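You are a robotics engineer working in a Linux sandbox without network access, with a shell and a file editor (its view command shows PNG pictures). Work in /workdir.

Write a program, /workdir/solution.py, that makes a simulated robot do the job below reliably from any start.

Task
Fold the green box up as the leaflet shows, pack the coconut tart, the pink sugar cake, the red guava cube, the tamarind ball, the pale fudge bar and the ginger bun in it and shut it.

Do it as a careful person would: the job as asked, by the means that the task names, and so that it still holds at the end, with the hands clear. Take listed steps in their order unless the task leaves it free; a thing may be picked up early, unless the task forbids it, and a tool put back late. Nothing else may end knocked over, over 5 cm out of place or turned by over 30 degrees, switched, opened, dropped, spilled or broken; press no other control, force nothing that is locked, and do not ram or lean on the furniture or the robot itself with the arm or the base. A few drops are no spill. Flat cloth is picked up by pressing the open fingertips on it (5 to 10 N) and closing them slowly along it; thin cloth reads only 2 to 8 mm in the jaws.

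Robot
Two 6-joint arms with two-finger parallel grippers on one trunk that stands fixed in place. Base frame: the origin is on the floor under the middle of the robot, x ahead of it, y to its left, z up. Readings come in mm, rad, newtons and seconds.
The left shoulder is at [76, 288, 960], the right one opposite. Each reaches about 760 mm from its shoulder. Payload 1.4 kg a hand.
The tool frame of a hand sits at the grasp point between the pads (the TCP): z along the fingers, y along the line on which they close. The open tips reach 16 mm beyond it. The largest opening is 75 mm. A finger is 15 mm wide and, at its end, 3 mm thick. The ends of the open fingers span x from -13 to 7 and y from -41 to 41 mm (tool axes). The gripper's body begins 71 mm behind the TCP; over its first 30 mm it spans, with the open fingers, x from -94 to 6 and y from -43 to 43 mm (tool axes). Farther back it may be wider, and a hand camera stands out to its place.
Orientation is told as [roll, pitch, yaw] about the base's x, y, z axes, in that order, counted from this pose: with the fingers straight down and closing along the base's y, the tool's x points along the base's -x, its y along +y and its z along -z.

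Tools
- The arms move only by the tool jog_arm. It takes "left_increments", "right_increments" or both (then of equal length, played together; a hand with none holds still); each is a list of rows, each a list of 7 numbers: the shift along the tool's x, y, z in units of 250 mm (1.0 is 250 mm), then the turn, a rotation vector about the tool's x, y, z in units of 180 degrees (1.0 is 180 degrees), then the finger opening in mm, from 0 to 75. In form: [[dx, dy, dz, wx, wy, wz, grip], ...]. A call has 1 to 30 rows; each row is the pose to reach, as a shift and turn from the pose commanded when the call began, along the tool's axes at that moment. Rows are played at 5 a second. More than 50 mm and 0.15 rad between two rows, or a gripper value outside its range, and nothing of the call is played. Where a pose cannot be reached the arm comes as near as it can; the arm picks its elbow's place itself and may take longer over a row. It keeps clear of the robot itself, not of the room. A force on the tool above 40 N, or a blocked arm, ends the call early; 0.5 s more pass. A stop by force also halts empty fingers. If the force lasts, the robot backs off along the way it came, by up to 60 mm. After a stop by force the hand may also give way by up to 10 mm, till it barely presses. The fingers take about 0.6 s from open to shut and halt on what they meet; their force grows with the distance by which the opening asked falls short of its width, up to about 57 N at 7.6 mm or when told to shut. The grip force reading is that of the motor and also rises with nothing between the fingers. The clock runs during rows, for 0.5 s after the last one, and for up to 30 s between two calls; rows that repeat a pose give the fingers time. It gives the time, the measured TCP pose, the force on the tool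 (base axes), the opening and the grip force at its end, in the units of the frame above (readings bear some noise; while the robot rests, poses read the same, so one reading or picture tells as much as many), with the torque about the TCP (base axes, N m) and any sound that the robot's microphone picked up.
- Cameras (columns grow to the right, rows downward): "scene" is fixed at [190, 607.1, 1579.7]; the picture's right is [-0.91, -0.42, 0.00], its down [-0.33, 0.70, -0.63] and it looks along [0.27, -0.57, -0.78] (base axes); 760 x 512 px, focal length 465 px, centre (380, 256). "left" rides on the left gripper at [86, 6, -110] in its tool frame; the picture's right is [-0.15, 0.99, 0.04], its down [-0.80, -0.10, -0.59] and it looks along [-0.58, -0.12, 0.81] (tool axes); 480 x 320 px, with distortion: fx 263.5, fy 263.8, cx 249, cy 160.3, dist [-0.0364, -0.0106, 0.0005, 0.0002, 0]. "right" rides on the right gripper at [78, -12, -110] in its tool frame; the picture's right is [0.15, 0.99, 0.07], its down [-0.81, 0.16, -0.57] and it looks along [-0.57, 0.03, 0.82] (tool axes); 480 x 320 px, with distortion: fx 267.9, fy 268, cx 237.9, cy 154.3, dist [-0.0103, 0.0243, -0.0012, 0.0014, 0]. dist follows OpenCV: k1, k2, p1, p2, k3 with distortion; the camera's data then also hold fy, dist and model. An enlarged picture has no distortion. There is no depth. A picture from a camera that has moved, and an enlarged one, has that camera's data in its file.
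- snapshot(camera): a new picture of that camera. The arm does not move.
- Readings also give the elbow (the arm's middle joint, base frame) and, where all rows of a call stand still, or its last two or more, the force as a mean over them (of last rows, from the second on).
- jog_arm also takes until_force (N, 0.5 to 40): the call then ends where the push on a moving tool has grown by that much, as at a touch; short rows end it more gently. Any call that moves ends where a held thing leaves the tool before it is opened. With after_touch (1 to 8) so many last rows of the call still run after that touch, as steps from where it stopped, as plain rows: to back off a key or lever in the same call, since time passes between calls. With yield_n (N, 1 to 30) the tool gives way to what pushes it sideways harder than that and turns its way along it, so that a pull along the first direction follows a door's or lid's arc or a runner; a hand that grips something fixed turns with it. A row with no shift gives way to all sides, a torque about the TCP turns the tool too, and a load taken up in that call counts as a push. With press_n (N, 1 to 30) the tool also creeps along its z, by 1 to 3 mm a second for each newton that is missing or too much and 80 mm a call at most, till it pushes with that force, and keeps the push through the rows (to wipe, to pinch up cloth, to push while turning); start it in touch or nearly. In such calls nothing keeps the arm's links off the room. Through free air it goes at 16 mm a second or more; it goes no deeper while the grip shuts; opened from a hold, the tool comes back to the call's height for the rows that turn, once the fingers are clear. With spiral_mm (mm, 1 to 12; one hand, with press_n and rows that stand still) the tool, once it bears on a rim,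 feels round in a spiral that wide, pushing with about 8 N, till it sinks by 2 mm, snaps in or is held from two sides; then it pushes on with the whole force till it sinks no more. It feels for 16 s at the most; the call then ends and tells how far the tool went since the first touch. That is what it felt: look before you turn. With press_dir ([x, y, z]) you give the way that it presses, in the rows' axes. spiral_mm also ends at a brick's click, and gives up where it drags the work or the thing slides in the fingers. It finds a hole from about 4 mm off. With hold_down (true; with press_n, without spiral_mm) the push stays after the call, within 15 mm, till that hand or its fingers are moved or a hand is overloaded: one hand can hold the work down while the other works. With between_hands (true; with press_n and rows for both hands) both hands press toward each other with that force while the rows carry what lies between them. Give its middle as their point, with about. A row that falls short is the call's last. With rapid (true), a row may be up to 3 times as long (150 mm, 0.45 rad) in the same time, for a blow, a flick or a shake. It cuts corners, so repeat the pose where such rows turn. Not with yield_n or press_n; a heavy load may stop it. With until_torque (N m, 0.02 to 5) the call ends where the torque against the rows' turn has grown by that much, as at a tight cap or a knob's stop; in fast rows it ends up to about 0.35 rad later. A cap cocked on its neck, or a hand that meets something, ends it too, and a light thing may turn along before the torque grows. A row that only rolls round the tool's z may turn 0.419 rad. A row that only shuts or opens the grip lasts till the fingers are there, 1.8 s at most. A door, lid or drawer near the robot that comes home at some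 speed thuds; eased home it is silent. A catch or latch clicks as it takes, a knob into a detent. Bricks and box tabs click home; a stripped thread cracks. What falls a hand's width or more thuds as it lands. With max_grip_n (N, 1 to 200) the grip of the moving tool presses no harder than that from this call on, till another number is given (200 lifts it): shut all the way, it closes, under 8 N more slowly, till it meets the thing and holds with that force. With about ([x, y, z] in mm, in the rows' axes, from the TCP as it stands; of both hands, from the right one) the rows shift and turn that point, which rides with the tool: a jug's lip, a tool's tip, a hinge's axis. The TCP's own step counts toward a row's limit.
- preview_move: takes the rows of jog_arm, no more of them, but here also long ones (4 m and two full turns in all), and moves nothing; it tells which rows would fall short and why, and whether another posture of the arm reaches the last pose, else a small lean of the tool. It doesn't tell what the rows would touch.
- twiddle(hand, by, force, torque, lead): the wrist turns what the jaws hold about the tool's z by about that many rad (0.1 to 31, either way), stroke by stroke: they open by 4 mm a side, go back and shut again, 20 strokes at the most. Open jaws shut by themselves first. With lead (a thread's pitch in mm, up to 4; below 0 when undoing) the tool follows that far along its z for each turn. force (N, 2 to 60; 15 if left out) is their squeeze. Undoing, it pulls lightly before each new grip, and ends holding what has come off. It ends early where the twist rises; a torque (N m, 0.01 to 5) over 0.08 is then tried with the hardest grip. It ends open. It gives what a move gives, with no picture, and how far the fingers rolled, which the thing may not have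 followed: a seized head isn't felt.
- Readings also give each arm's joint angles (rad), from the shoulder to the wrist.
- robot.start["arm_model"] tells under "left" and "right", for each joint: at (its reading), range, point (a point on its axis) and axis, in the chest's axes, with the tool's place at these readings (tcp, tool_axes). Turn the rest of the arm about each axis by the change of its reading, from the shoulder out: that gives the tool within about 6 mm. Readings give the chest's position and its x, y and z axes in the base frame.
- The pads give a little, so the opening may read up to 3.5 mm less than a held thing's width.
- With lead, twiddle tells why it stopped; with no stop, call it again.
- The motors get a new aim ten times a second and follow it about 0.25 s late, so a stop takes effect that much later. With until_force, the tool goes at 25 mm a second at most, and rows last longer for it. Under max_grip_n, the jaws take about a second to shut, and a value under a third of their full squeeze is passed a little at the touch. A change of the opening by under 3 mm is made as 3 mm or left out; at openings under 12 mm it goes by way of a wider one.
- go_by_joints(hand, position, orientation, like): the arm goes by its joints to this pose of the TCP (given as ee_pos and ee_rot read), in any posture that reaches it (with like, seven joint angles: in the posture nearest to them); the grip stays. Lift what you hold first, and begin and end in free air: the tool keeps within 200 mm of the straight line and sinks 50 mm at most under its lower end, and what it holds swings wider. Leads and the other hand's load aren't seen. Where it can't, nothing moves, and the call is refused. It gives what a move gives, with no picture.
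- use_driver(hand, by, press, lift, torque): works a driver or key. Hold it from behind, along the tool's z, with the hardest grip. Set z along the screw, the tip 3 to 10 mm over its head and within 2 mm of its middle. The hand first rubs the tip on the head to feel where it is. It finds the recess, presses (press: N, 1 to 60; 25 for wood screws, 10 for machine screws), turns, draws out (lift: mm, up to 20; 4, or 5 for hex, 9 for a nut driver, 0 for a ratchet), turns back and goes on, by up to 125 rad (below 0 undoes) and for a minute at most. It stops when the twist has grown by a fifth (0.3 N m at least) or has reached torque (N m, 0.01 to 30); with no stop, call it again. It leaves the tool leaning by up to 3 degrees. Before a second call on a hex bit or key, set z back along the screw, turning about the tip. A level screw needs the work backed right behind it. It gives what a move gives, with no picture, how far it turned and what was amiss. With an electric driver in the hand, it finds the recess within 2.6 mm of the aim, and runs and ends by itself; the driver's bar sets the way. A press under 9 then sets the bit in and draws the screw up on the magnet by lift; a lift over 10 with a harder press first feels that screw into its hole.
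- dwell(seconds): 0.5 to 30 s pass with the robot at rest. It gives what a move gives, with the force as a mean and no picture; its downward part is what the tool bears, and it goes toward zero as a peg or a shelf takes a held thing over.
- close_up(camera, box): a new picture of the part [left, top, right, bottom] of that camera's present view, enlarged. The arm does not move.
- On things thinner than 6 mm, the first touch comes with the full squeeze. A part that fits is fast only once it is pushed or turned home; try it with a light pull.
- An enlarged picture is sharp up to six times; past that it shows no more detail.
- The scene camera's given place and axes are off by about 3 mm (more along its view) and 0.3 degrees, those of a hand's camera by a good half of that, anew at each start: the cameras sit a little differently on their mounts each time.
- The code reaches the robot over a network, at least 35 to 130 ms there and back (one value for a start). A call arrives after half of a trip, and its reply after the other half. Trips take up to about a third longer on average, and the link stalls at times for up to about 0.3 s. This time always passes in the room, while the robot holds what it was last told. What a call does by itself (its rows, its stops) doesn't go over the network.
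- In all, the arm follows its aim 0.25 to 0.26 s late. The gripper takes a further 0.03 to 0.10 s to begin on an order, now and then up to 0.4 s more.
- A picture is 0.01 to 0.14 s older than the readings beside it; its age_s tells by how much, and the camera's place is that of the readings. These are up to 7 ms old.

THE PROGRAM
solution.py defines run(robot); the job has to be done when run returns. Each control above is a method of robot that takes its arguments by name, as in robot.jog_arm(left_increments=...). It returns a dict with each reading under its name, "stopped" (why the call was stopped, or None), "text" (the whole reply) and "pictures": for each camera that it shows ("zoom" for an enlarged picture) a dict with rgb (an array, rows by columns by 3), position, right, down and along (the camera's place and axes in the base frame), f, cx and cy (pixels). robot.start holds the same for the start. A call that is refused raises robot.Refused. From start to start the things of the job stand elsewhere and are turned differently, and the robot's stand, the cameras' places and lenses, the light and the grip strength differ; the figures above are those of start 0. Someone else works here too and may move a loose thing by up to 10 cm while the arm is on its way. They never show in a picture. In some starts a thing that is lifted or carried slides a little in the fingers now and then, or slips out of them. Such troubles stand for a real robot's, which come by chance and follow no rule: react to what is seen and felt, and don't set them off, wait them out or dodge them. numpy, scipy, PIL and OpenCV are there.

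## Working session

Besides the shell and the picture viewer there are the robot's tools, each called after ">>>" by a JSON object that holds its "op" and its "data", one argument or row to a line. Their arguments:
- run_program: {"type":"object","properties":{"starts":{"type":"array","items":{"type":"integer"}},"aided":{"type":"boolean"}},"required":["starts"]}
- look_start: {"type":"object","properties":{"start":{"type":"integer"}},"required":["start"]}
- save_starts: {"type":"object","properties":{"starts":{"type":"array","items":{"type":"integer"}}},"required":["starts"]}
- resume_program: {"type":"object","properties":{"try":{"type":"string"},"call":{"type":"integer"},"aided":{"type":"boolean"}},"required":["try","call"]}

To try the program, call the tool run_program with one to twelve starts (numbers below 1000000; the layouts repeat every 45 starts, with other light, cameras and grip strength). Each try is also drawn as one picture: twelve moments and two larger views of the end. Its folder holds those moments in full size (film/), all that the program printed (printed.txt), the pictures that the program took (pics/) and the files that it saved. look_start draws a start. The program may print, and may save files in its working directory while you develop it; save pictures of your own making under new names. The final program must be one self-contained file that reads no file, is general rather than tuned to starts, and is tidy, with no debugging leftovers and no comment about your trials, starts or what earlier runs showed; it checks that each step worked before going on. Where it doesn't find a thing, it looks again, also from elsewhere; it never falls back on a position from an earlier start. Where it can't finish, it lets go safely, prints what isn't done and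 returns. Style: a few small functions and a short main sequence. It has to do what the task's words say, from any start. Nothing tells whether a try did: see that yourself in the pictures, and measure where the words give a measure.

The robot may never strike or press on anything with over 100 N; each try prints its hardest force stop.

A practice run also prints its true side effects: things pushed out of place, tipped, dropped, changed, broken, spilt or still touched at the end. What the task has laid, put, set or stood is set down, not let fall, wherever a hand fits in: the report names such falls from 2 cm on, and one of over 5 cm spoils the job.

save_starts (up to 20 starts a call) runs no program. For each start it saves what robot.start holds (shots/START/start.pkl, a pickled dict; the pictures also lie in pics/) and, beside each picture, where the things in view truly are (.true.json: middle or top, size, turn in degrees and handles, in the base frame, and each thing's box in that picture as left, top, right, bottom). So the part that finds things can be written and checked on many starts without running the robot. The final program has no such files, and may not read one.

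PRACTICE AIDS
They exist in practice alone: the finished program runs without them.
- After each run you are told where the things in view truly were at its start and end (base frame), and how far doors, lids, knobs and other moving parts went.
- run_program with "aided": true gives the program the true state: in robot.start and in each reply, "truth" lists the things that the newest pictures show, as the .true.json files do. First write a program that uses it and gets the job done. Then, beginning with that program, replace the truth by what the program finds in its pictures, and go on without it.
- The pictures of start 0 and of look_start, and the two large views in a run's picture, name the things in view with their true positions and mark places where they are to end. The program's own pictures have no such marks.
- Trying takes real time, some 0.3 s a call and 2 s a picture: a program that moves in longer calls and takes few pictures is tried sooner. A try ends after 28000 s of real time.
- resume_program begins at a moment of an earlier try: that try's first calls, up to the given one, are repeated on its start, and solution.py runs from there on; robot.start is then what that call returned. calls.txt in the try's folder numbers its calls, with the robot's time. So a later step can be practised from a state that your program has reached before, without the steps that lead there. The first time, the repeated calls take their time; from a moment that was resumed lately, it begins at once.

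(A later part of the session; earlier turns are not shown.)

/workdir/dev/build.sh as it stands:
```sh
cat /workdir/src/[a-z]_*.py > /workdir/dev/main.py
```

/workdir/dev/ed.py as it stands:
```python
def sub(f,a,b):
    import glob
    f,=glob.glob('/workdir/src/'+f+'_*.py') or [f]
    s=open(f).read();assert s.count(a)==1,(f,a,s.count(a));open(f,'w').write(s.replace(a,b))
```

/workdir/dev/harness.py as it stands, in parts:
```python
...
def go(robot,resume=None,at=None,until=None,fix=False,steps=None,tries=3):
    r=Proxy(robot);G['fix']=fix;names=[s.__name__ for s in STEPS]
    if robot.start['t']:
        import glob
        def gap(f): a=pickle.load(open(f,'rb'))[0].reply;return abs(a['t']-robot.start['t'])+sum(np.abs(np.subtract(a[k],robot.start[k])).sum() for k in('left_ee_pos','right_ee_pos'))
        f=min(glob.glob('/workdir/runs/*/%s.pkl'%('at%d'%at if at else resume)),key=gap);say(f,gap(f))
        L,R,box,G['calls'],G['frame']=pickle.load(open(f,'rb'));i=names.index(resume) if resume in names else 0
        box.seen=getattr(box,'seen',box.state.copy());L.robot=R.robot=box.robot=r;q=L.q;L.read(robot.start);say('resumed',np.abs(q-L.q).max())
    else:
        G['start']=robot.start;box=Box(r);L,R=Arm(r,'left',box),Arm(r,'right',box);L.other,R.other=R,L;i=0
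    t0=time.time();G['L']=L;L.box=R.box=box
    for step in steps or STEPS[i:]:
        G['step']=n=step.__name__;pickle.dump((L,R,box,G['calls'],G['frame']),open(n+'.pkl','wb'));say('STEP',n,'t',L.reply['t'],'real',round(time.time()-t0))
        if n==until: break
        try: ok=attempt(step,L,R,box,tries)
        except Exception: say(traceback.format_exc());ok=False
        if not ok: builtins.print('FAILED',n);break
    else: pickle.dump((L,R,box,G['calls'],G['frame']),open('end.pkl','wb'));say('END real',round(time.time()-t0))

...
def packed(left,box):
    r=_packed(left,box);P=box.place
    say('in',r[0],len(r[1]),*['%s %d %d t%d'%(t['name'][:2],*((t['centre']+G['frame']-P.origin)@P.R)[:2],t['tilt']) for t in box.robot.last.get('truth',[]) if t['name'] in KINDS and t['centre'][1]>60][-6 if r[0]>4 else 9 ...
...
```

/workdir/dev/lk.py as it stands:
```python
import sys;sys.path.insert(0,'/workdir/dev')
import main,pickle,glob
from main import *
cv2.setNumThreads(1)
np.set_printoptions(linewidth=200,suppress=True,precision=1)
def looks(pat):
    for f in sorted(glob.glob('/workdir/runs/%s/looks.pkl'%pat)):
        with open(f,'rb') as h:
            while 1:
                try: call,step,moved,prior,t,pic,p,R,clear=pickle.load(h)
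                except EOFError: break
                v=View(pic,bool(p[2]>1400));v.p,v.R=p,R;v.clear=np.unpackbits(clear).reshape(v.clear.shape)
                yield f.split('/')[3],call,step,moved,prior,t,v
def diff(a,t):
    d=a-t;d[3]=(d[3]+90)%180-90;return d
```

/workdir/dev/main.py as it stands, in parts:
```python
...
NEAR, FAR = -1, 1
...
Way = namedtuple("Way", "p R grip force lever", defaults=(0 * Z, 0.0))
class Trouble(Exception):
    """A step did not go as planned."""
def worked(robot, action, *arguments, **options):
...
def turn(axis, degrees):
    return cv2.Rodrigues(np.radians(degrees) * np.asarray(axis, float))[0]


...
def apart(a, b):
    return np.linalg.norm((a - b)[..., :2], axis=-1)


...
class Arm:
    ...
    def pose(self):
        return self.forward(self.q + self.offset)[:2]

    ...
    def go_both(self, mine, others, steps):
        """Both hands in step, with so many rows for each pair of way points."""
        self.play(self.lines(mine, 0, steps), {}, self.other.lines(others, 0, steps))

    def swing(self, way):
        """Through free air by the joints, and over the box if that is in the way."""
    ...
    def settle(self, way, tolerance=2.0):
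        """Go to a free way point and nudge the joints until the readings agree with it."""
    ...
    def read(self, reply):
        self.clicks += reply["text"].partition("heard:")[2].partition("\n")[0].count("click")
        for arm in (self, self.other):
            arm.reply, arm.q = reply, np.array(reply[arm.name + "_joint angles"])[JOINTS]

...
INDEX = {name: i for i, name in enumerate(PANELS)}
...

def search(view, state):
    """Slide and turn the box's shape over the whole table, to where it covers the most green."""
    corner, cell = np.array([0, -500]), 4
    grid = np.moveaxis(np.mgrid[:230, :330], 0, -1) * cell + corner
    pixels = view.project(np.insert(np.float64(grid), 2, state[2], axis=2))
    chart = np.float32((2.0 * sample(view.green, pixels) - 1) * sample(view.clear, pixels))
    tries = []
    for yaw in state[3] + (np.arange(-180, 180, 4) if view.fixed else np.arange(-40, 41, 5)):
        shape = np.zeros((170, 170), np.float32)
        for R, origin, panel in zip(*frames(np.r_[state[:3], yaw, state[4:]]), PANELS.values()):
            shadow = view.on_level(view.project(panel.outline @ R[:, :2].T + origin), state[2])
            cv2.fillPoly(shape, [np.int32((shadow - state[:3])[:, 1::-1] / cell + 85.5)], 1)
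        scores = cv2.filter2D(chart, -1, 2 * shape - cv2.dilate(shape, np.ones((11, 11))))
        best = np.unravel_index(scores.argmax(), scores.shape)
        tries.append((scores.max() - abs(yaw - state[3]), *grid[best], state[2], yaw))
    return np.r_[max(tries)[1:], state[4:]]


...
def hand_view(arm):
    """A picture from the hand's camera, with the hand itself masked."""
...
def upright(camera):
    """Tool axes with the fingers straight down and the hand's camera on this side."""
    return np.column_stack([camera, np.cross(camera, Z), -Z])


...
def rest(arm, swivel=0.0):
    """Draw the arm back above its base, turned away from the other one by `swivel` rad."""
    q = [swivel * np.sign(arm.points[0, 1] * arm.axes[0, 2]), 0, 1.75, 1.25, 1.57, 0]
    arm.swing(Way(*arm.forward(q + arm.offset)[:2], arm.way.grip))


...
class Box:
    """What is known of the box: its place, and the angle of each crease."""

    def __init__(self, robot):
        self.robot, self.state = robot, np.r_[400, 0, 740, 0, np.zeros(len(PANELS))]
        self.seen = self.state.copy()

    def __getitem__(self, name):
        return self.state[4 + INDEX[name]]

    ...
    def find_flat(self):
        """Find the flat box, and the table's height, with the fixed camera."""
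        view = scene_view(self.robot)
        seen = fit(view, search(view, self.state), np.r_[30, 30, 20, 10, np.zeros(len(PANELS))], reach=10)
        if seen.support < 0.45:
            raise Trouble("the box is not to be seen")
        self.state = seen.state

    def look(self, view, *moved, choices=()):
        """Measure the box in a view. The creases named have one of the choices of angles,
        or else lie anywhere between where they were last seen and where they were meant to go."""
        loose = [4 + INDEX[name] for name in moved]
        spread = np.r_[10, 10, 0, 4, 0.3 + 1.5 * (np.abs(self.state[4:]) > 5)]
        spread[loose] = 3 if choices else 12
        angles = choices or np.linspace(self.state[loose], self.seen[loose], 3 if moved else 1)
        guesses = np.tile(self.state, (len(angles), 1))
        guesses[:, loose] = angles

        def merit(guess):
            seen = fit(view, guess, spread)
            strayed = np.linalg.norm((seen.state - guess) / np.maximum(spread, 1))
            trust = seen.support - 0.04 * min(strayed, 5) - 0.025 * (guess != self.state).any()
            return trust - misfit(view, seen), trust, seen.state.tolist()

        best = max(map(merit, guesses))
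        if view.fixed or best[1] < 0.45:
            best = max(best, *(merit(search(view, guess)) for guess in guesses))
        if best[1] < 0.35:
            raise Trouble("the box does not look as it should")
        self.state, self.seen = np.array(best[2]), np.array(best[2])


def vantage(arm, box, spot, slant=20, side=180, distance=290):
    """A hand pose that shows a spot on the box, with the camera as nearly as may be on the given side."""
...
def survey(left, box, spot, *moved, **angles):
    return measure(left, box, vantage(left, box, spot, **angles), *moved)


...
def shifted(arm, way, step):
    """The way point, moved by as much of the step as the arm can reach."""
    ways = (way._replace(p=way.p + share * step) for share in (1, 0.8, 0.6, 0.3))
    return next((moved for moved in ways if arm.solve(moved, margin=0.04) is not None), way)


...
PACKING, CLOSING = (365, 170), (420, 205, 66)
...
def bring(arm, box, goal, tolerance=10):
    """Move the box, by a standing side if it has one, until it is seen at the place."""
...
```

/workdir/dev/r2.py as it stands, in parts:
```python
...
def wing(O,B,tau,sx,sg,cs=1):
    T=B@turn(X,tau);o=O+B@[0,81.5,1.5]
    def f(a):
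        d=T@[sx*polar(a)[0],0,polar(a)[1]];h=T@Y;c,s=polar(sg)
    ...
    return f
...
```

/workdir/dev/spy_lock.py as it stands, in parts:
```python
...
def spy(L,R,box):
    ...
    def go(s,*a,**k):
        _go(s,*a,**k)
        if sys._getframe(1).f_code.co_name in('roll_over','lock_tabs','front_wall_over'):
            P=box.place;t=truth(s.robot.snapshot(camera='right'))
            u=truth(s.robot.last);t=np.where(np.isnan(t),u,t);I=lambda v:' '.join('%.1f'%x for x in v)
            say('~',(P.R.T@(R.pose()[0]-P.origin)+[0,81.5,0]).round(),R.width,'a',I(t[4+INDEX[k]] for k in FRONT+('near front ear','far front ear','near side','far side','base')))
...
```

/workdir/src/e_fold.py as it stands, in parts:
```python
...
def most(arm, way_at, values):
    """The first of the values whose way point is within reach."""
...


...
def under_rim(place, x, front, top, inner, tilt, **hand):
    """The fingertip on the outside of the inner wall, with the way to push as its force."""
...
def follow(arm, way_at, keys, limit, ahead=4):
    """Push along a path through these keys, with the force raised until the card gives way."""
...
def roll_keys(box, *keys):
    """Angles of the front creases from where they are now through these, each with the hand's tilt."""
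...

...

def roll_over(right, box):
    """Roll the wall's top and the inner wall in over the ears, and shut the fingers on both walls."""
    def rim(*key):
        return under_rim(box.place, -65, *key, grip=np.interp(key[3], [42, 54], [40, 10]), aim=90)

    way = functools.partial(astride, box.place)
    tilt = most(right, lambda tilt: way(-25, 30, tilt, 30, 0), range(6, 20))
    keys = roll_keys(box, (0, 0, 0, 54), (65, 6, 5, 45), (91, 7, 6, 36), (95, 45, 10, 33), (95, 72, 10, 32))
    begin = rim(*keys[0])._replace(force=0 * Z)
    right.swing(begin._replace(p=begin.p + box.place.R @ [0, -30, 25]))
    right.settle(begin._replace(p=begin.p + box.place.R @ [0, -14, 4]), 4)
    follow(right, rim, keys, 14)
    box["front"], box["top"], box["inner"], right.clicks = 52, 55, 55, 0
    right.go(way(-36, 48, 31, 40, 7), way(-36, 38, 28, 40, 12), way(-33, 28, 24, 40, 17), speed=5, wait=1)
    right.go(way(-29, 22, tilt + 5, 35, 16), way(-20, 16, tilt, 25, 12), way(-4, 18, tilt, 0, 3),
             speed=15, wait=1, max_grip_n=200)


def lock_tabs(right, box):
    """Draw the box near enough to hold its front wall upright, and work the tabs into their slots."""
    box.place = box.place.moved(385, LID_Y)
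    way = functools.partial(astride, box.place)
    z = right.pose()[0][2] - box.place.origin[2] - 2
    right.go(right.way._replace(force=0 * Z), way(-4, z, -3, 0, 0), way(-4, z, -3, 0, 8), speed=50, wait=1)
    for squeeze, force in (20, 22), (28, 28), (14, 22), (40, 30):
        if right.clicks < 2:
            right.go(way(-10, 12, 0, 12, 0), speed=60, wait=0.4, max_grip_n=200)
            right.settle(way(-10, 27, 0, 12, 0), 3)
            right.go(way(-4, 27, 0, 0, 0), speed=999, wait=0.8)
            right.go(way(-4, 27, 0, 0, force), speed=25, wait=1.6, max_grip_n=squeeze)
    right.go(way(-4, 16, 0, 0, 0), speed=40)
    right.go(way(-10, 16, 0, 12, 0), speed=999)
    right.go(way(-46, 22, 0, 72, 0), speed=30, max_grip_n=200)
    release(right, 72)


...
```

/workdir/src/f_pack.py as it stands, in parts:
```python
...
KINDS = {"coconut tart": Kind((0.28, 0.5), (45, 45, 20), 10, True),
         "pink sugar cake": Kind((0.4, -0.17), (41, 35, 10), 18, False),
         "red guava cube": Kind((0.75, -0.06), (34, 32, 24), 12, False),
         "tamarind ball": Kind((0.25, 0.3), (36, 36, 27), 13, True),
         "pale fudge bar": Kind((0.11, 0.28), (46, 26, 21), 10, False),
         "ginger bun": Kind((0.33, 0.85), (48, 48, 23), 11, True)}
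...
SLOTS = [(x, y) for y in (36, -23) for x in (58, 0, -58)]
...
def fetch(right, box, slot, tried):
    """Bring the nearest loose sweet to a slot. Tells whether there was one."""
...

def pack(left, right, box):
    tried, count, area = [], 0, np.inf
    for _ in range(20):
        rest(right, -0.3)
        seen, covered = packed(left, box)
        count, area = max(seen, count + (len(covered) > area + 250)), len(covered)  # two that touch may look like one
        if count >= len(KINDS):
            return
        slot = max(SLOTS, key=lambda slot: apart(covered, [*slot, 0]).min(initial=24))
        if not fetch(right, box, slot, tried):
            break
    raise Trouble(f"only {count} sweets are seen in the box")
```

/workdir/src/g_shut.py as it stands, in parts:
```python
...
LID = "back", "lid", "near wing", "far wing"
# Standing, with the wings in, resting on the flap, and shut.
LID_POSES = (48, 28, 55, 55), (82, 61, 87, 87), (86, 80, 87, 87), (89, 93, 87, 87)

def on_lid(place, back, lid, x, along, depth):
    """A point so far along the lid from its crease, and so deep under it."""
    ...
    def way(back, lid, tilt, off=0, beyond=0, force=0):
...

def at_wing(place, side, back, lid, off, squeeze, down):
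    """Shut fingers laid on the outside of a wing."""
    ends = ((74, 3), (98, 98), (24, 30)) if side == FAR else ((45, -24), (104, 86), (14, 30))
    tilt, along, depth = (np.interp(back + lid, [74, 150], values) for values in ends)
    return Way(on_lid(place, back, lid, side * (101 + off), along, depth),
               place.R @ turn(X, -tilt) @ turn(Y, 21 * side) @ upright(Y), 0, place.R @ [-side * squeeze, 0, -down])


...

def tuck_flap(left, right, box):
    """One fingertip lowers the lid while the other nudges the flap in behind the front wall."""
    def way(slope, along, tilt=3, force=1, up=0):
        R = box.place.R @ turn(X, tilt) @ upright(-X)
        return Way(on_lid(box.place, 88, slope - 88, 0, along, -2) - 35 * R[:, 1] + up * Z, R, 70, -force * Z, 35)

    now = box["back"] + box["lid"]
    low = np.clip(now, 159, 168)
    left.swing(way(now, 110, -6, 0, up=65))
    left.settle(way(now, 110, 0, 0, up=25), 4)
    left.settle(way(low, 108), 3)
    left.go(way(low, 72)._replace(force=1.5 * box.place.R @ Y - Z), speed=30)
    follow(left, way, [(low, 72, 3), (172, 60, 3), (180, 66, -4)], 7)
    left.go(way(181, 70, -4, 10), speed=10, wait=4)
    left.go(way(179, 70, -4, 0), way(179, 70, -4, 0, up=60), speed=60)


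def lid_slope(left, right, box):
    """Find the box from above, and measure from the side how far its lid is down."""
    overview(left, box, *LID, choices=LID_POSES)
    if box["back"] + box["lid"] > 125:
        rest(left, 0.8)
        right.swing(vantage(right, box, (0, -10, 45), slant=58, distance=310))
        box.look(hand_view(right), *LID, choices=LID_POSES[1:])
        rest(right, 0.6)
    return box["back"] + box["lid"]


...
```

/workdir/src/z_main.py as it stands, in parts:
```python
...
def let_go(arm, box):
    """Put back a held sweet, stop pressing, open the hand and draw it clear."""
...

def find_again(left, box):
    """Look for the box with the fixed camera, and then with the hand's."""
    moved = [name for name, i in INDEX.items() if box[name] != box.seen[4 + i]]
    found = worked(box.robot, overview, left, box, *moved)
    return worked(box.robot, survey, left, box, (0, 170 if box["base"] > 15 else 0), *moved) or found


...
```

View /tmp/m.png

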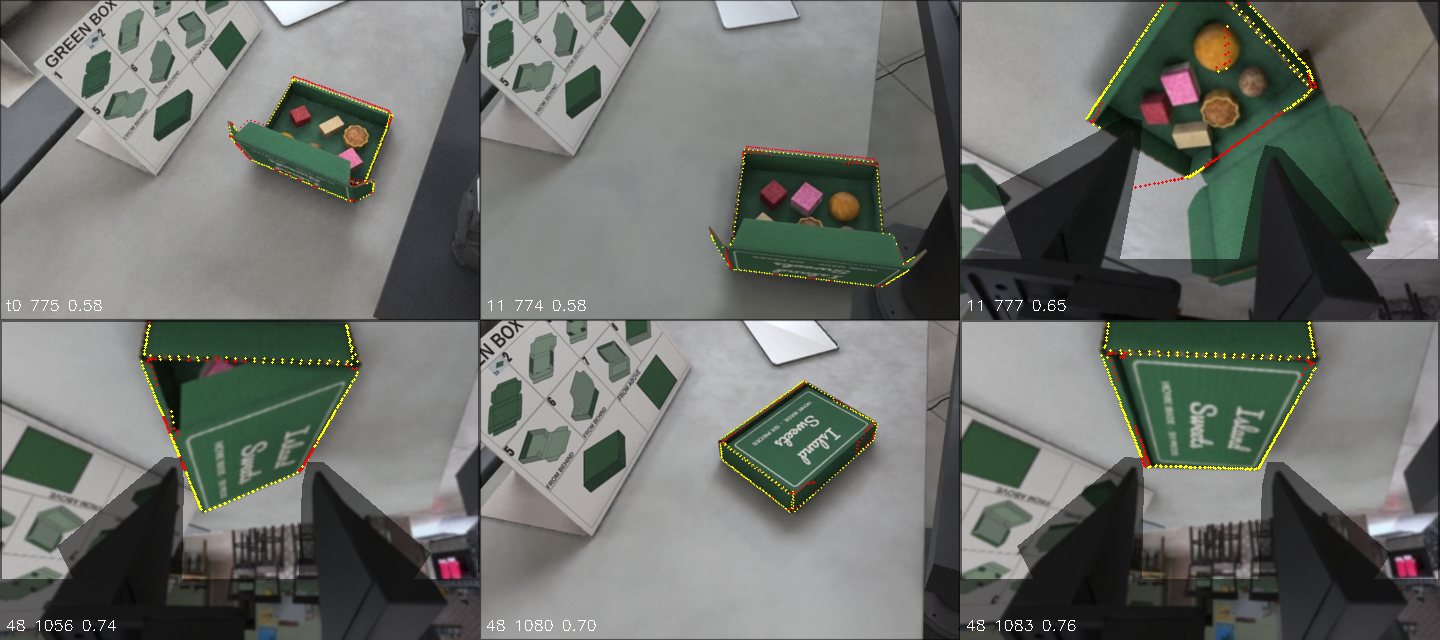

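```bash
cd /workdir/dev && python3 - <<'E'
from ed import sub
s=open('/workdir/src/g_shut.py').read()
a=s.index('def at_wing');b=s.index('def tuck_flap')
s=s[:a]+'''def at_wing(place, side, back, lid, off, squeeze=0, down=0):
    """Shut fingers laid on the outside of a wing."""
    tilts, along = ((74, 3), 92) if side == FAR else ((42, -24), 80)
    tilt, depth = (np.interp(back + lid, [74, 150], ends) for ends in (tilts, (38, 30)))
    return Way(on_lid(place, back, lid, side * (97 + off), along, depth),
               place.R @ turn(X, -tilt) @ turn(Y, 21 * side) @ upright(Y), 0, place.R @ [-side * squeeze, 0, -down])


def wings_in(left, right, box):
    """Squeeze the wings between both hands and lower the lid until they are between the side walls."""
    bring(left, box, box.place.moved(*CLOSING), tolerance=9)
    place, now, hands = box.place, np.array([box["back"], box["lid"]]), {left: FAR, right: NEAR}
    for arm, side in hands.items():
        arm.swing(at_wing(place, side, *now, 74))
        arm.settle(at_wing(place, side, *now, 42), 3)
    keys = [(*now, 32, 0, 0), (*(now + 3), 0, 6, 0), (72, 40, 0, 6, 0),
            (88, 50, 0, 6, 0.5), (90, 64, 0, 6, 1), (90, 72, 0, 6, 1)]
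    trims = np.zeros((2, 3))
    for key in np.vstack([np.linspace(a, b, 5)[1:] for a, b in zip(keys, keys[1:])]):
        ways = [at_wing(place, side, *key) for side in hands.values()]
        left.go_both(*([shifted(arm, way, place.R @ trim)] for arm, way, trim in zip(hands, ways, trims)), 3)
        misses = np.array([way.p - arm.pose()[0] for way, arm in zip(ways, hands)]) @ place.R
        if misses[0, 0] - misses[1, 0] > 25:
            break  # a finger has slipped off its wing
        misses[:, 2] -= misses[:, 2].mean() * (key[4] == 0)
        trims = np.clip(trims + 0.6 * misses, [-10, -25, -25], [10, 25, 25])
    back = (90, 70, 14), (90, 66, 36), (88, 45, 36), (72, 40, 36), (55, 30, 36)
    left.go_both(*([shifted(arm, at_wing(place, side, *np.minimum(angles, key[:2]), 0), side * off * place.R @ X)
                    for *angles, off in back] for arm, side in hands.items()), 4)


'''+s[b:]
a=s.index('def lid_slope')
s=s[:a]+'''def measure_lid(left, right, box):
    """Find the box from above, and measure from the side how far its lid is down."""
    worked(box.robot, overview, left, box, *LID, choices=LID_POSES)
    rest(left, 0.8)
    right.swing(vantage(right, box, (0, -10, 45), slant=58, distance=330))
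    box.look(hand_view(right), *LID, choices=LID_POSES)
    rest(right, 0.6)


def shut(left, right, box):
    for _ in range(3):
        (wings_in if box["back"] + box["lid"] < 125 else tuck_flap)(left, right, box)
        measure_lid(left, right, box)
        if box["back"] + box["lid"] > 177:
            return
    raise Trouble("the lid is not shut")
'''
s=s.replace('(48, 28, 55, 55)','(48, 28, 53, 53)')
open('/workdir/src/g_shut.py','w').write(s)
sub('b','def search(view, state):','def search(view, state, sweep):')
sub('b','(np.arange(-180, 180, 4) if view.fixed else np.arange(-40, 41, 5))','np.arange(-sweep, sweep + 1, 4)')
sub('b','scores.max() - abs(yaw - state[3])','scores.max()')
sub('d','search(view, self.state),','search(view, self.state, 180),')
sub('d','''            best = max(best, *(merit(search(view, guess)) for guess in guesses))
''','''            best = max(best, *(merit(search(view, guess, 40)) for guess in guesses))
        if view.fixed and best[1] < 0.45 and not choices:
            best = max(best, *(merit(search(view, guess, 180)) for guess in guesses))
''')
sub('d','3 if choices else 12','5 if choices else 12')
s=open('/workdir/src/z_main.py').read()
a=s.index('def find_again');b=s.index('def run')
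s=s[:a]+'''def find_again(left, right, box):
    """Look for the box with the fixed camera, and then with the hand's."""
    moved = [name for name, i in INDEX.items() if box[name] != box.seen[4 + i]]
    worked(box.robot, overview, left, box, *moved)
    survey(left, box, (0, 170 if box["base"] > 15 else 0), *moved)


def attempt(step, left, right, box, tries=4):
    """Do a step. Where it goes wrong, let go, look at the box and begin the step anew."""
    look = measure_lid if step is shut else find_again
    for _ in range(tries):
        if worked(box.robot, step, left, right, box):
            return True
        for arm in [left] if box["base"] > 30 else [right, left]:  # the right hand props a tipped tray
            let_go(arm, box)
        if step is not get_bearings and not any(worked(box.robot, look, left, right, box) for _ in range(2)):
            break
    return False


'''+s[b:]
open('/workdir/src/z_main.py','w').write(s)
E
sh build.sh
cat > t15.py <<'E'
from lk import *
for run,call,step,moved,prior,t,v in looks(sys.argv[1]):
    if step=='shut' and len(moved)==4 and np.nanmin([50,t[4+INDEX['near wing']],t[4+INDEX['far wing']]])>30:
        b=Box(None);b.state=prior.copy();e=''
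        try: b.look(v,*LID,choices=LID_POSES)
        except Trouble: e='X'
        I=[4+INDEX[n] for n in LID];s=b.state[I[:2]].sum()-t[I[:2]].sum();d=diff(b.state,t)[[0,1,3]]
        if e or not v.fixed or abs(s)>5 or (abs(d)>6).any(): print(run[9:],call,'scene' if v.fixed else 'side',d.round(),b.state[I].round(),t[I].round(),'%.0f'%s,e)
E
python3 t15.py '137_start*' & python3 t15.py '131_start[09]' ; wait
```

```text
11 777 side [-1.  5.  0.] [50. 25. 46. 53.] [nan 27. 46. nan] nan 
15 776 side [ 4. -5. -0.] [51. 25. 51. 52.] [nan nan 46. nan] nan 
16 1167 side [ 4.  2. -0.] [81. 63. 87. 87.] [80. 63. 87. 89.] 0 
16 1194 side [nan nan nan] [88. 94. 87. 87.] [87. 95. 88. 88.] -1 
19 826 scene [ 7. -7.  1.] [49. 24. 40. 50.] [nan nan 45. nan] nan 
46 839 side [ 2. -6.  0.] [51. 22. 51. 51.] [nan nan 46. nan] nan 
48 1056 side [ 0.  3. -0.] [84. 71. 87. 87.] [84. 71. 86. 89.] 0 
48 1083 side [nan nan nan] [89. 92. 87. 87.] [88. 94. 87. 88.] -2 
50 762 scene [ 0. -7.  0.] [48. 26. 46. 53.] [nan nan 46. nan] nan 
```

```bash
cd /workdir && for s in 51 48; do echo == $s; sed -n '/STEP pack/,/STEP lid/p' runs/137_start$s/log.txt | grep -v look | cut -c1-150; done; sed -n '/STEP front_wall_over/,$p' runs/137_start12/log.txt | cut -c1-180 | head -24
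```

```text
== 51
595 STEP pack t 1231.6 real 2072
599 in 0 0
606 pick pink 1 pink [-6. -6.] (0, array([ 41., -92.])) tilt None w 75.0
610 in 0 0
623 pick pink 1 pink [-7. -6.] (1, array([ 5., -2.])) tilt 24 w 29.7
637 in 1 822
655 pick ging 1 ging [-6. -6.] (0, array([ 0., -1.])) tilt 18 w 43.3
671 in 2 1745
686 pick red  1 red  [-3. -5.] (0, array([-2.,  1.])) tilt 12 w 30.4
701 in 3 2452
714 pick coco 1 coco [-3. -4.] (0, array([-2., -1.])) tilt 15 w 37.0
729 in 4 3043
743 pick tama 1 tama [2. 0.] (1, array([-5., -5.])) tilt 6 w 34.1
754 in 6 3680 co 57 -18 t0 pi 59 40 t0 re -53 45 t0 ta 4 -15 t0 gi 4 46 t0
754 STEP lid_over t 1519.6 real 2349
== 48
754 STEP pack t 1519.6 real 2396
758 in 0 0
766 pick pale 0 pale [-1. -7.] (0, array([ 8., 83.])) tilt None w 74.7
770 in 0 0
790 pick pale 0 pale [ 0. -6.] (0, array([-1.,  7.])) tilt 24 w 23.3
796 in 0 0
810 pick pale 1 pale [-0. -6.] (0, array([-1., 84.])) tilt 24 w 50.0
821 in 1 707
834 pick coco 1 coco [0. 2.] (1, array([ 1., -3.])) tilt 18 w 39.2
848 in 2 1439
857 pick red  1 red  [ 0. -1.] (0, array([ -6., -52.])) tilt None w 75.1
861 in 2 1430
875 pick red  1 red  [-1. -2.] (0, array([ -7., -51.])) tilt 12 w 32.9
892 in 3 2107
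904 pick tama 1 tama [ 5. -4.] (1, array([-6.,  3.])) tilt 15 w 33.3
916 in 4 2568
939 pick ging 1 ging [-2. -5.] (1, array([2., 3.])) tilt 6 w 42.5
958 in 5 3448 co -3 34 t0 re -58 35 t0 ta 56 -22 t0 pa 57 30 t0 gi -1 -22 t0
973 pick pink 1 pink [-2. -4.] (1, array([-1.,  2.])) tilt 24 w 40.0
986 in 6 4402 co -3 35 t0 pi -59 -21 t0 re -59 36 t0 ta 56 -21 t0 pa 57 31 t0 gi -1 -21 t0
986 STEP lid_over t 1924.5 real 2809
330 STEP front_wall_over t 705.9 real 1113
334   pinch w 2.1 e [-1.  1. -0.] f [0. 0. 0.]
356   follow w 40.2 e [ 1. -6. -4.] f [ 0.  5. -7.]
373 stop go stopped in row 3 (right hand): the force on the tool passed its limit at 40 N (the readings are from
373 !! front_wall_over: stopped in row 3 (right hand): the force on the tool passed its limit at 40 N (the readings are from after the stop); the commanded pose is now the measured
374 stop go stopped in row 1 (right hand): the held thing left the tool; the commanded pose is now the measured 
388 look [388. 152.   0.] err [0.  0.1 0.4] sup 0.91 {'front': (53, 52), 'top': (51, 42), 'inner': (57, 66)} 
390 look [386. 153.   1.] err [-1.9  1.2  0.6] sup 0.81 {'front': (52, 52), 'top': (62, 42), 'inner': (46, 66)} 
396   pinch w 2.1 e [0. 0. 0.] f [0. 0. 0.]
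402 look [384. 237.   0.] err [-2.1  2.3  0.4] sup 0.89 {'top': (63, 42), 'inner': (45, 66)} 
408   pinch w 2.1 e [ 2. -0.  0.] f [0. 0. 0.]
432   follow w 40.0 e [ 0. -4.  0.] f [-1.  1. -3.]
467 look [391. 168.  -1.] err [-2.1  0.7  0.4] sup 0.89 {'front': (51, 52), 'top': (51, 42), 'inner': (60, 68), 'near side': (81, 82), 'far side': (89, 88)} 
467 !! front_wall_over: the tabs do not hold
476 look [393. 167.  -1.] err [-0.5  0.   0.3] sup 0.89 {'top': (51, 42), 'inner': (59, 68)} 
478 look [392. 168.  -1.] err [-1.6  1.3  0.4] sup 0.75 {'top': (51, 42), 'inner': (59, 68)} 
485   pinch w 2.1 e [-0. -0.  2.] f [0. 0. 0.]
491 look [387. 238.   1.] err [-2.   2.6 -0. ] sup 0.80 {'top': (51, 42), 'inner': (59, 68)} 
500   pinch w 2.1 e [2. 1. 0.] f [0. 0. 0.]
519   follow w 40.0 e [ 2. -2.  3.] f [-1. -1. -4.]
550 look [388. 169.  -1.] err [-1.1  0.2 -0.2] sup 0.89 {'front': (51, 52), 'top': (51, 42), 'inner': (59, 68), 'near side': (80, 82), 'far side': (88, 88)} 
550 !! front_wall_over: the tabs do not hold
559 look [389. 169.  -1.] err [-0.7 -0.1  0.1] sup 0.90 {'top': (51, 42), 'inner': (59, 68)} 
561 look [387. 170.  -1.] err [-2.1  0.9  0. ] sup 0.78 {'top': (52, 42), 'inner': (58, 68)} 
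```

```bash
cd /workdir/dev && python3 - <<'E'
from ed import sub
s=open('/workdir/src/e_fold.py').read()
a=s.index('def roll_over');b=s.index('def lock_tabs')
s=s[:a]+'''def roll_over(right, box):
    """Push the front wall up against the ears, and its top over them."""
    def rim(*key):
        return under_rim(box.place, -65, *key, grip=np.interp(key[3], [42, 54], [40, 10]), aim=90)

    keys = roll_keys(box, (0, 0, 0, 54), (65, 6, 5, 45), (91, 7, 6, 36), (95, 45, 10, 33), (95, 72, 10, 32))
    begin = rim(*keys[0])._replace(force=0 * Z)
    right.swing(begin._replace(p=begin.p + box.place.R @ [0, -30, 25]))
    right.settle(begin._replace(p=begin.p + box.place.R @ [0, -14, 4]), 4)
    follow(right, rim, keys, 14)
    box["front"], box["top"], box["inner"], right.clicks = 52, 55, 55, 0


def roll_down(right, box):
    """Press the inner wall down into the box, and shut the fingers on both walls."""
    way = functools.partial(astride, box.place)
    tilt = most(right, lambda tilt: way(-25, 30, tilt, 30, 0), range(6, 20))
    right.go(way(-36, 48, 31, 40, 7), way(-36, 38, 28, 40, 12), way(-33, 28, 24, 40, 17), speed=5, wait=1)
    right.go(way(-29, 22, tilt + 5, 35, 16), way(-20, 16, tilt, 25, 12), way(-4, 18, tilt, 0, 3),
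             speed=15, wait=1, max_grip_n=200)


'''+s[b:]
s=s.replace('''        roll_over(right, box)
''','''        roll_over(right, box)
        left.go(wall(88, 20)._replace(force=-2 * Z), speed=30)  # a side that leans in is in the top's way
        roll_down(right, box)
''')
open('/workdir/src/e_fold.py','w').write(s)
s=open('/workdir/src/f_pack.py').read()
a=s.index('def pack(')
s=s[:a]+'''def pack(left, right, box):
    tried = []
    for _ in range(20):
        rest(right, -0.3)
        seen, covered = packed(left, box)
        box.sweets, box.covered = box.sweets + (len(covered) > box.covered + 250), len(covered)
        if box.sweets == len(KINDS):
            return
        slot = max(SLOTS, key=lambda slot: apart(covered, [*slot, 0]).min(initial=24))
        if not fetch(right, box, slot, tried):
            break
    if seen < len(KINDS):
        raise Trouble(f"only {seen} sweets are seen in the box")
'''
open('/workdir/src/f_pack.py','w').write(s)
sub('d','''        self.seen = self.state.copy()

    def __getitem__''','''        self.seen, self.sweets, self.covered = self.state.copy(), 0, 0

    def __getitem__''')
sub('d','its place, and the angle of each crease.','its place, the angle of each crease, and how full it is.')
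sub('harness.py',"box.seen=getattr(box,'seen',box.state.copy());","box.sweets=getattr(box,'sweets',0);box.covered=getattr(box,'covered',0);")
sub('spy_lock.py',"'roll_over',","'roll_over','roll_down',")
E
sh build.sh; cp spy_lock.py ../solution.py
```

```text
(no output)
```

>>> {"op": "resume_program", "data": {
  "try": "131_start12",
  "call": 331,
  "aided": true
}}

```text
start 12: the program ran to its end; ended at 822 s after 72 calls; force stops 1, the hardest at 42 N; side effects: none; picture: runs/138_start12/film.png
truly, at the start (base frame, mm): green box middle [471.0, 58.0, 732.0], turned 26.0 degrees; coconut tart middle [680.0, -335.0, 745.0], turned -158.0 degrees; green box inside top [471.0, 59.0, 734.0], turned 26.0 degrees; pink sugar cake middle [545.0, -337.0, 746.0], turned -179.0 degrees; red guava cube middle [605.0, -330.0, 747.0], turned -29.0 degrees; tamarind ball middle [540.0, -219.0, 749.0], turned 141.0 degrees; pale fudge bar middle [696.0, -247.0, 746.0], turned 143.0 degrees; ginger bun middle [622.0, -230.0, 746.0], turned -31.0 degrees; green box left side middle [356.0, 1.0, 732.0], turned to 0.0 degrees (shut 90.0, open 0.0); green box left back ear middle [311.0, 93.0, 732.0], turned to 0.0 degrees (shut 90.0, open 0.0); green box left front ear middle [403.0, -93.0, 732.0], turned to 0.0 degrees (shut 90.0, open 0.0); green box left lid wing middle [275.0, 189.0, 732.0], turned to 0.0 degrees (shut 90.0, open 0.0); green box back wall middle [426.0, 150.0, 732.0], turned to -0.0 degrees (shut 90.0, open 0.0); green box front wall middle [517.0, -35.0, 732.0], turned to -0.0 degrees (shut 90.0, open 0.0); green box lid middle [383.0, 238.0, 732.0], turned to -0.0 degrees (shut 90.0, open 0.0); green box wall top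 middle [528.0, -57.0, 732.0], turned to -0.0 degrees (shut 90.0, open 0.0)
truly, at the end (base frame, mm): green box middle [389.0, 172.0, 732.0], turned 0.0 degrees; coconut tart middle [680.0, -335.0, 745.0], turned -158.0 degrees; green box inside top [389.0, 174.0, 734.0], turned 0.0 degrees; pink sugar cake middle [545.0, -337.0, 746.0], turned -179.0 degrees; red guava cube middle [605.0, -330.0, 747.0], turned -29.0 degrees; tamarind ball middle [540.0, -219.0, 749.0], turned 141.0 degrees; pale fudge bar middle [696.0, -247.0, 746.0], turned 143.0 degrees; ginger bun middle [622.0, -230.0, 746.0], turned -31.0 degrees; green box wall top middle [389.0, 93.0, 776.0], turned to 80.2 degrees (shut 90.0, open 0.0); green box inner wall middle [389.0, 97.0, 755.0], turned to 98.7 degrees (shut 90.0, open 0.0); green box front wall middle [389.0, 90.0, 754.0], turned to 89.4 degrees (shut 90.0, open 0.0); green box left side middle [282.0, 172.0, 754.0], turned to 88.6 degrees (shut 90.0, open 0.0); green box right side middle [496.0, 172.0, 754.0], turned to 88.7 degrees (shut 90.0, open 0.0); green box left back ear middle [307.0, 251.0, 754.0], turned to 87.9 degrees (shut 90.0, open 0.0); green box right back ear middle [472.0, 251.0, 754.0], turned to 88.0 degrees (shut 90.0, open 0.0); green box back wall middle [389.0, 275.0, 732.0], turned to -0.0 degrees (shut 90.0, open 0.0)
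truly, parts that move: green box left side turns from 90 (shut) to 0 (open) degrees: 0 at the start, 0 to 92.2 on the way, 88.6 at the end; green box left back ear turns from 90 (shut) to 0 (open) degrees: 0 at the start, 0 to 88.2 on the way, 87.9 at the end; green box left front ear turns from 90 (shut) to 0 (open) degrees: 0 at the start, 0 to 92.9 on the way, 89.5 at the end; green box left lid wing turns from 90 (shut) to 0 (open) degrees: 0 at the start, 0 to 0 on the way, 0 at the end; green box back wall turns from 90 (shut) to 0 (open) degrees: -0 at the start, -0.4 to 1.2 on the way, -0 at the end; green box front wall turns from 90 (shut) to 0 (open) degrees: -0 at the start, -0 to 90.7 on the way, 89.4 at the end; green box lid turns from 90 (shut) to 0 (open) degrees: -0 at the start, -0.3 to 0.7 on the way, 0 at the end; green box wall top turns from 90 (shut) to 0 (open) degrees: -0 at the start, -0 to 94 on the way, 80.2 at the end
```

```bash
cd /workdir && cut -c1-150 runs/138_start12/log.txt
```

```text
0 /workdir/runs/136_start12/front_wall_over.pkl 0.0
331 resumed 0.0
331 STEP spy t 722.5 real 0
331 STEP front_wall_over t 722.5 real 0
335   pinch w 2.1 e [-1. -0. -0.] f [0. 0. 0.]
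337 ~ [ -42. -202.  174.] 0.0 a 34.8 nan nan 88.8 nan 92.1 nan 2.0
359   follow w 41.4 e [ 1. -2. -6.] f [ 0.  5. -7.]
361 ~ [-64.  18.  33.] 41.4 a 90.7 73.0 22.9 92.6 92.4 87.7 nan 0.0
362 stop go stopped in row 1 (right hand): the held thing left the tool; the commanded pose is now the measured 
365 ~ [-65.  12.   4.] 38.2 a 87.9 94.0 46.5 89.8 89.4 89.3 nan 1.0
367 ~ [-66.   8.   3.] 19.8 a 88.4 83.0 82.0 89.5 89.5 88.5 nan 1.0
369 ~ [-65.   7.   3.] 19.1 a 88.4 81.4 84.5 89.5 89.5 89.1 nan 1.0
372 stop go stopped in row 13 (right hand): the force on the tool passed its limit at 42 N (the readings are fro
373 ~ [-67.  34.   2.] 10.1 a 89.8 69.6 108.9 89.6 89.6 88.9 nan 0.0
375 ~ [-65.   1.   7.] 11.7 a 89.8 69.8 108.2 89.6 89.6 88.7 nan 0.0
380 ~ [-65.   2.  24.] 8.5 a 89.9 71.7 108.5 89.6 89.6 88.3 nan 2.0
382 ~ [-67.  -6.   6.] 9.0 a 90.4 75.4 105.0 89.8 89.8 88.4 nan 0.0
384 ~ [-65.   2.   7.] 11.5 a 89.4 79.0 99.9 89.5 89.5 88.5 nan 0.0
388 ~ [-65.   6.  26.] 8.7 a 89.6 78.1 102.4 89.6 89.6 88.5 nan 0.0
389 heard  click, click
390 ~ [-65.  -3.  12.] 9.0 a 89.6 80.8 99.7 89.6 89.6 88.6 nan 0.0
392 ~ [-63.   4.  23.] 9.0 a 89.5 80.8 99.7 89.6 89.5 88.6 nan 0.0
394 ~ [-65.   6.  18.] 12.0 a 89.4 80.2 98.7 89.5 89.5 88.6 nan 0.0
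396 ~ [-65.   9.  22.] 72.5 a 89.4 80.2 98.7 89.5 89.5 88.6 nan 0.0
403 look [380. 165.  -0.] err [-6.2 -3.1 -0.1] sup 0.93 {'front': (96, 89), 'top': (80, 80), 'inner': (98, 99), 'near side': (80, 89), 'far side': (89
403 look [385. 168.  -0.] err [-1.6  0.2 -0.2] sup 0.93 {} 
403 END real 165
```

```bash
cd /workdir && ls dev src && wc -l src/* && cat dev/build.sh && cat dev/dry2.py && cat dev/dry3.py
```

```text
dev:
__pycache__
an1.py
an2.py
back1.py
build.sh
cal1.pkl
cal1.py
cal2.py
close1.py
clr.py
core.py
draw.py
dry.py
dry2.py
dry3.py
e_fold_v1.py
ed.py
ex.py
fing.py
fold.py
front1.py
front2.py
full.py
harness.py
keep.py
keep2.py
keep3.py
leaf.py
lg.sh
lib0.py
lib1.py
lk.py
lower1.py
lq.sh
ls.sh
main.py
mont.py
pack1.py
phase1.py
phase2.py
phase2b.py
phase2c.py
phase2d.py
pm.py
press1.py
r2.py
r3.py
r4.py
r5.py
r6.py
reach.py
showlook.py
showsw.py
spy_far.py
spy_lock.py
steps.py
stroke_old.py
t1.py
t10.py
t11.py
t12.py
t13.py
t14.py
t15.py
t16.py
t17.py
t18.py
t2.pkl
t2.py
t3.py
t4.py
t5.py
t6.py
t7.py
t8.py
t9.py
top.py
tuck1.py
u.py
wg.py
wings2.py

src:
a_arm.py
b_see.py
c_cal.py
d_box.py
e_fold.py
f_pack.py
g_shut.py
z_main.py
  285 src/a_arm.py
  215 src/b_see.py
   92 src/c_cal.py
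  126 src/d_box.py
  481 src/e_fold.py
  214 src/f_pack.py
  108 src/g_shut.py
   47 src/z_main.py
 1568 total
cat /workdir/src/[a-z]_*.py > /workdir/dev/main.py
import sys;sys.path.insert(0,'/workdir/dev')
import main,pickle,traceback
from main import *
BODY=np.array([(x,y,z) for x in(-94,6) for y in(-43,43) for z in(-71,-101)]+[(x,y,z) for x in(66,106) for y in(-20,20) for z in(-100,-130)]+[(-90,y,-47) for y in(-26,26)])-TIP
class Rb:
    Refused=KeyError
    start=pickle.load(open(f'/workdir/shots/{sys.argv[1]}/start.pkl','rb'))
    def __getattr__(s,n): return lambda **k:s.start
def play(s,path,options,others=None):
    if others:
        for a,b in zip(path,others): play(s,[a],{});play(s.other,[b],{})
        return
    where='>'.join([f'{f.name}:{f.lineno}' for f in traceback.extract_stack() if 'main' in f.filename and f.lineno>260][-2:]);rec['n']+=1
    po,Ro=s.other.pose();wo=po+Ro@([-44,0,-166]-TIP);bo=po+BODY@Ro.T
    for q,way in path:
        p,R,_=s.forward(q+s.offset);w=p+R@([-44,0,-166]-TIP);b=p+BODY@R.T
        for k,v in(('wrists',np.linalg.norm(w-wo)),('z',b[:,2].min()-box.state[2]),('hands',np.linalg.norm(b[:,None]-bo,axis=2).min()),('plate',min(np.linalg.norm(np.maximum(0,b[:,::2]-[165,850]),axis=1).min(),np.linalg.norm(np.maximum(0,w[::2]-[165,850]))-45))): rec[k]=min(rec.get(k,(1e9,)),(round(v),where))
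    s.aim,s.way=path[-1];s.q=s.command=s.aim;s.clicks=2
Arm.play=play
Arm.width=property(lambda s:9 if any(f.name in('back_wall_up','lock_tabs') for f in traceback.extract_stack()) else 60 if traceback.extract_stack()[-2].name=='stroke' else 40 if any(f.name=='pack' for f in traceback.extract_stack()) else 2.5)
def cal(arm,state,ways):
    for w in itertools.islice(ways,20): arm.swing(w)

_n=[0]
def lidlook(s,k):
    if k.get('choices'):
        _n[0]+=len(k['choices'])==4
        for n,a in zip(LID,LID_POSES[[0,0,1,3,3][_n[0]]]): s[n]=a
main.calibrate=cal;Box.look=lambda s,*a,**k:lidlook(s,k)
Rb.start['pictures']['zoom']=Rb.start['pictures']['scene']
r=Rb();box=Box(r);L,R=Arm(r,'left',box),Arm(r,'right',box);L.other,R.other=R,L
import json
T={}
for c in('scene','left','right'): T.update({t['name']:Sweet(t['name'],np.array(t['centre']),t['yaw'],True) for t in json.load(open(f'/workdir/shots/{sys.argv[1]}/pics/000_{c}.true.json'))['things'] if t['name'] in KINDS})
main.sweets_in=lambda v,z:list(T.values())
_put=main.put
def put(R,way):
    s=min(T.values(),key=lambda s:apart(s.p,R.taken_at.p));T[s.name]=s._replace(p=way.p);_put(R,way)
main.put=put
main.packed=lambda l,b:(survey(l,b,(8,8),slant=5,side=100,distance=335),rest(l,.8),(sum(inside(b,s) for s in T.values()),np.array([(s.p-b.place.origin)@b.place.R for s in T.values()])))[2]
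for st in STEPS:
    if st.__name__ in sys.argv[3:]: continue
    rec=dict(n=0)
    try: st(L,R,box)
    except Trouble as e: print('TROUBLE',e,[f'{f.name}:{f.lineno}' for f in traceback.extract_tb(e.__traceback__)][1:4])
    lim=dict(wrists=190,z=35,hands=70,plate=35)
    print(st.__name__,rec['n'],{k:v for k,v in rec.items() if k in lim and v[0]<lim[k]})
    if st.__name__ in sys.argv[2:3]: break
import sys;sys.path.insert(0,'/workdir/dev')
import main,pickle,traceback
from main import *
BODY=np.array([(x,y,z) for x in(-94,6) for y in(-43,43) for z in(-71,-101)]+[(x,y,z) for x in(66,106) for y in(-20,20) for z in(-100,-130)]+[(-90,y,-47) for y in(-26,26)])-TIP
class Rb:
    Refused=KeyError
    start=pickle.load(open(f'/workdir/shots/{sys.argv[1]}/start.pkl','rb'))
    def __getattr__(s,n): return lambda **k:s.start
def play(s,path,options,others=None):
    if others:
        for a,b in zip(path,others): play(s,[a],{});play(s.other,[b],{})
        return
    s.aim,s.way=path[-1];s.q=s.command=s.aim;s.clicks=2;return
    where='>'.join([f'{f.name}:{f.lineno}' for f in traceback.extract_stack() if 'main' in f.filename and f.lineno>260][-2:]);rec['n']+=1
    po,Ro=s.other.pose();wo=po+Ro@([-44,0,-166]-TIP);bo=po+BODY@Ro.T
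    for q,way in path:
        p,R,_=s.forward(q+s.offset);w=p+R@([-44,0,-166]-TIP);b=p+BODY@R.T
        for k,v in(('wrists',np.linalg.norm(w-wo)),('z',b[:,2].min()-box.state[2]),('hands',np.linalg.norm(b[:,None]-bo,axis=2).min()),('plate',min(np.linalg.norm(np.maximum(0,b[:,::2]-[165,850]),axis=1).min(),np.linalg.norm(np.maximum(0,w[::2]-[165,850]))-45))): rec[k]=min(rec.get(k,(1e9,)),(round(v),where))
    s.aim,s.way=path[-1];s.q=s.command=s.aim;s.clicks=2
Arm.play=play
Arm.width=property(lambda s:9 if any(f.name in('back_wall_up','lock_tabs') for f in traceback.extract_stack()) else 60 if traceback.extract_stack()[-2].name=='stroke' else 40 if any(f.name=='pack' for f in traceback.extract_stack()) else 2.5)
def cal(arm,state,ways):
    for w in itertools.islice(ways,20): arm.swing(w)
main.calibrate=cal;Box.look=lambda *a,**k:None
Rb.start['pictures']['zoom']=Rb.start['pictures']['scene']
r=Rb();box=Box(r);L,R=Arm(r,'left',box),Arm(r,'right',box);L.other,R.other=R,L
import json
T={}
for c in('scene','left','right'): T.update({t['name']:Sweet(t['name'],np.array(t['centre']),t['yaw'],True) for t in json.load(open(f'/workdir/shots/{sys.argv[1]}/pics/000_{c}.true.json'))['things'] if t['name'] in KINDS})
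main.sweets_in=lambda v,z:list(T.values())
_put=main.put
def put(R,way):
    s=min(T.values(),key=lambda s:apart(s.p,R.taken_at.p));T[s.name]=s._replace(p=way.p);_put(R,way)
main.put=put
main.packed=lambda l,b:(survey(l,b,(8,8),slant=5,side=100,distance=335),rest(l,.8),(sum(inside(b,s) for s in T.values()),np.array([(s.p-b.place.origin)@b.place.R for s in T.values()])))[2]

dice=np.random.default_rng(int(sys.argv[2]))
def cal(arm,state,ways):
    arm.offset=dice.normal(size=6)*[.007,.011,.011,.055,.022,.055];arm.shift=dice.normal(size=3)*[8,6,3]
    for w in itertools.islice(ways,4): arm.swing(w)

_n=[0]
def lidlook(s,k):
    if k.get('choices'):
        _n[0]+=len(k['choices'])==4
        for n,a in zip(LID,LID_POSES[[0,0,1,3,3][_n[0]]]): s[n]=a
def look(s,*a,**k):
    lidlook(s,k)
    if not np.allclose(s.state[:4],getattr(s,'was',0)): s.state[[0,1,3]]+=dice.normal(size=3)*[4,4,1.2]
    s.was=s.state[:4].copy()
    if s['near side']>60 and s['front']<80: s['near side']=dice.uniform(78,86)
    if 60<s['back']+s['lid']<100: s['back'],s['lid']=dice.uniform(44,52),dice.uniform(22,42)
main.calibrate=cal;Box.look=look
for st in STEPS:
    try: st(L,R,box)
    except Trouble as e: print(*sys.argv[1:],st.__name__,e,[f'{f.name}:{f.lineno}' for f in traceback.extract_tb(e.__traceback__)][1:4],(L.offset*1000)[[3,5]].round(),(R.offset*1000)[[3,5]].round(),box.state[:4].round());break
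```

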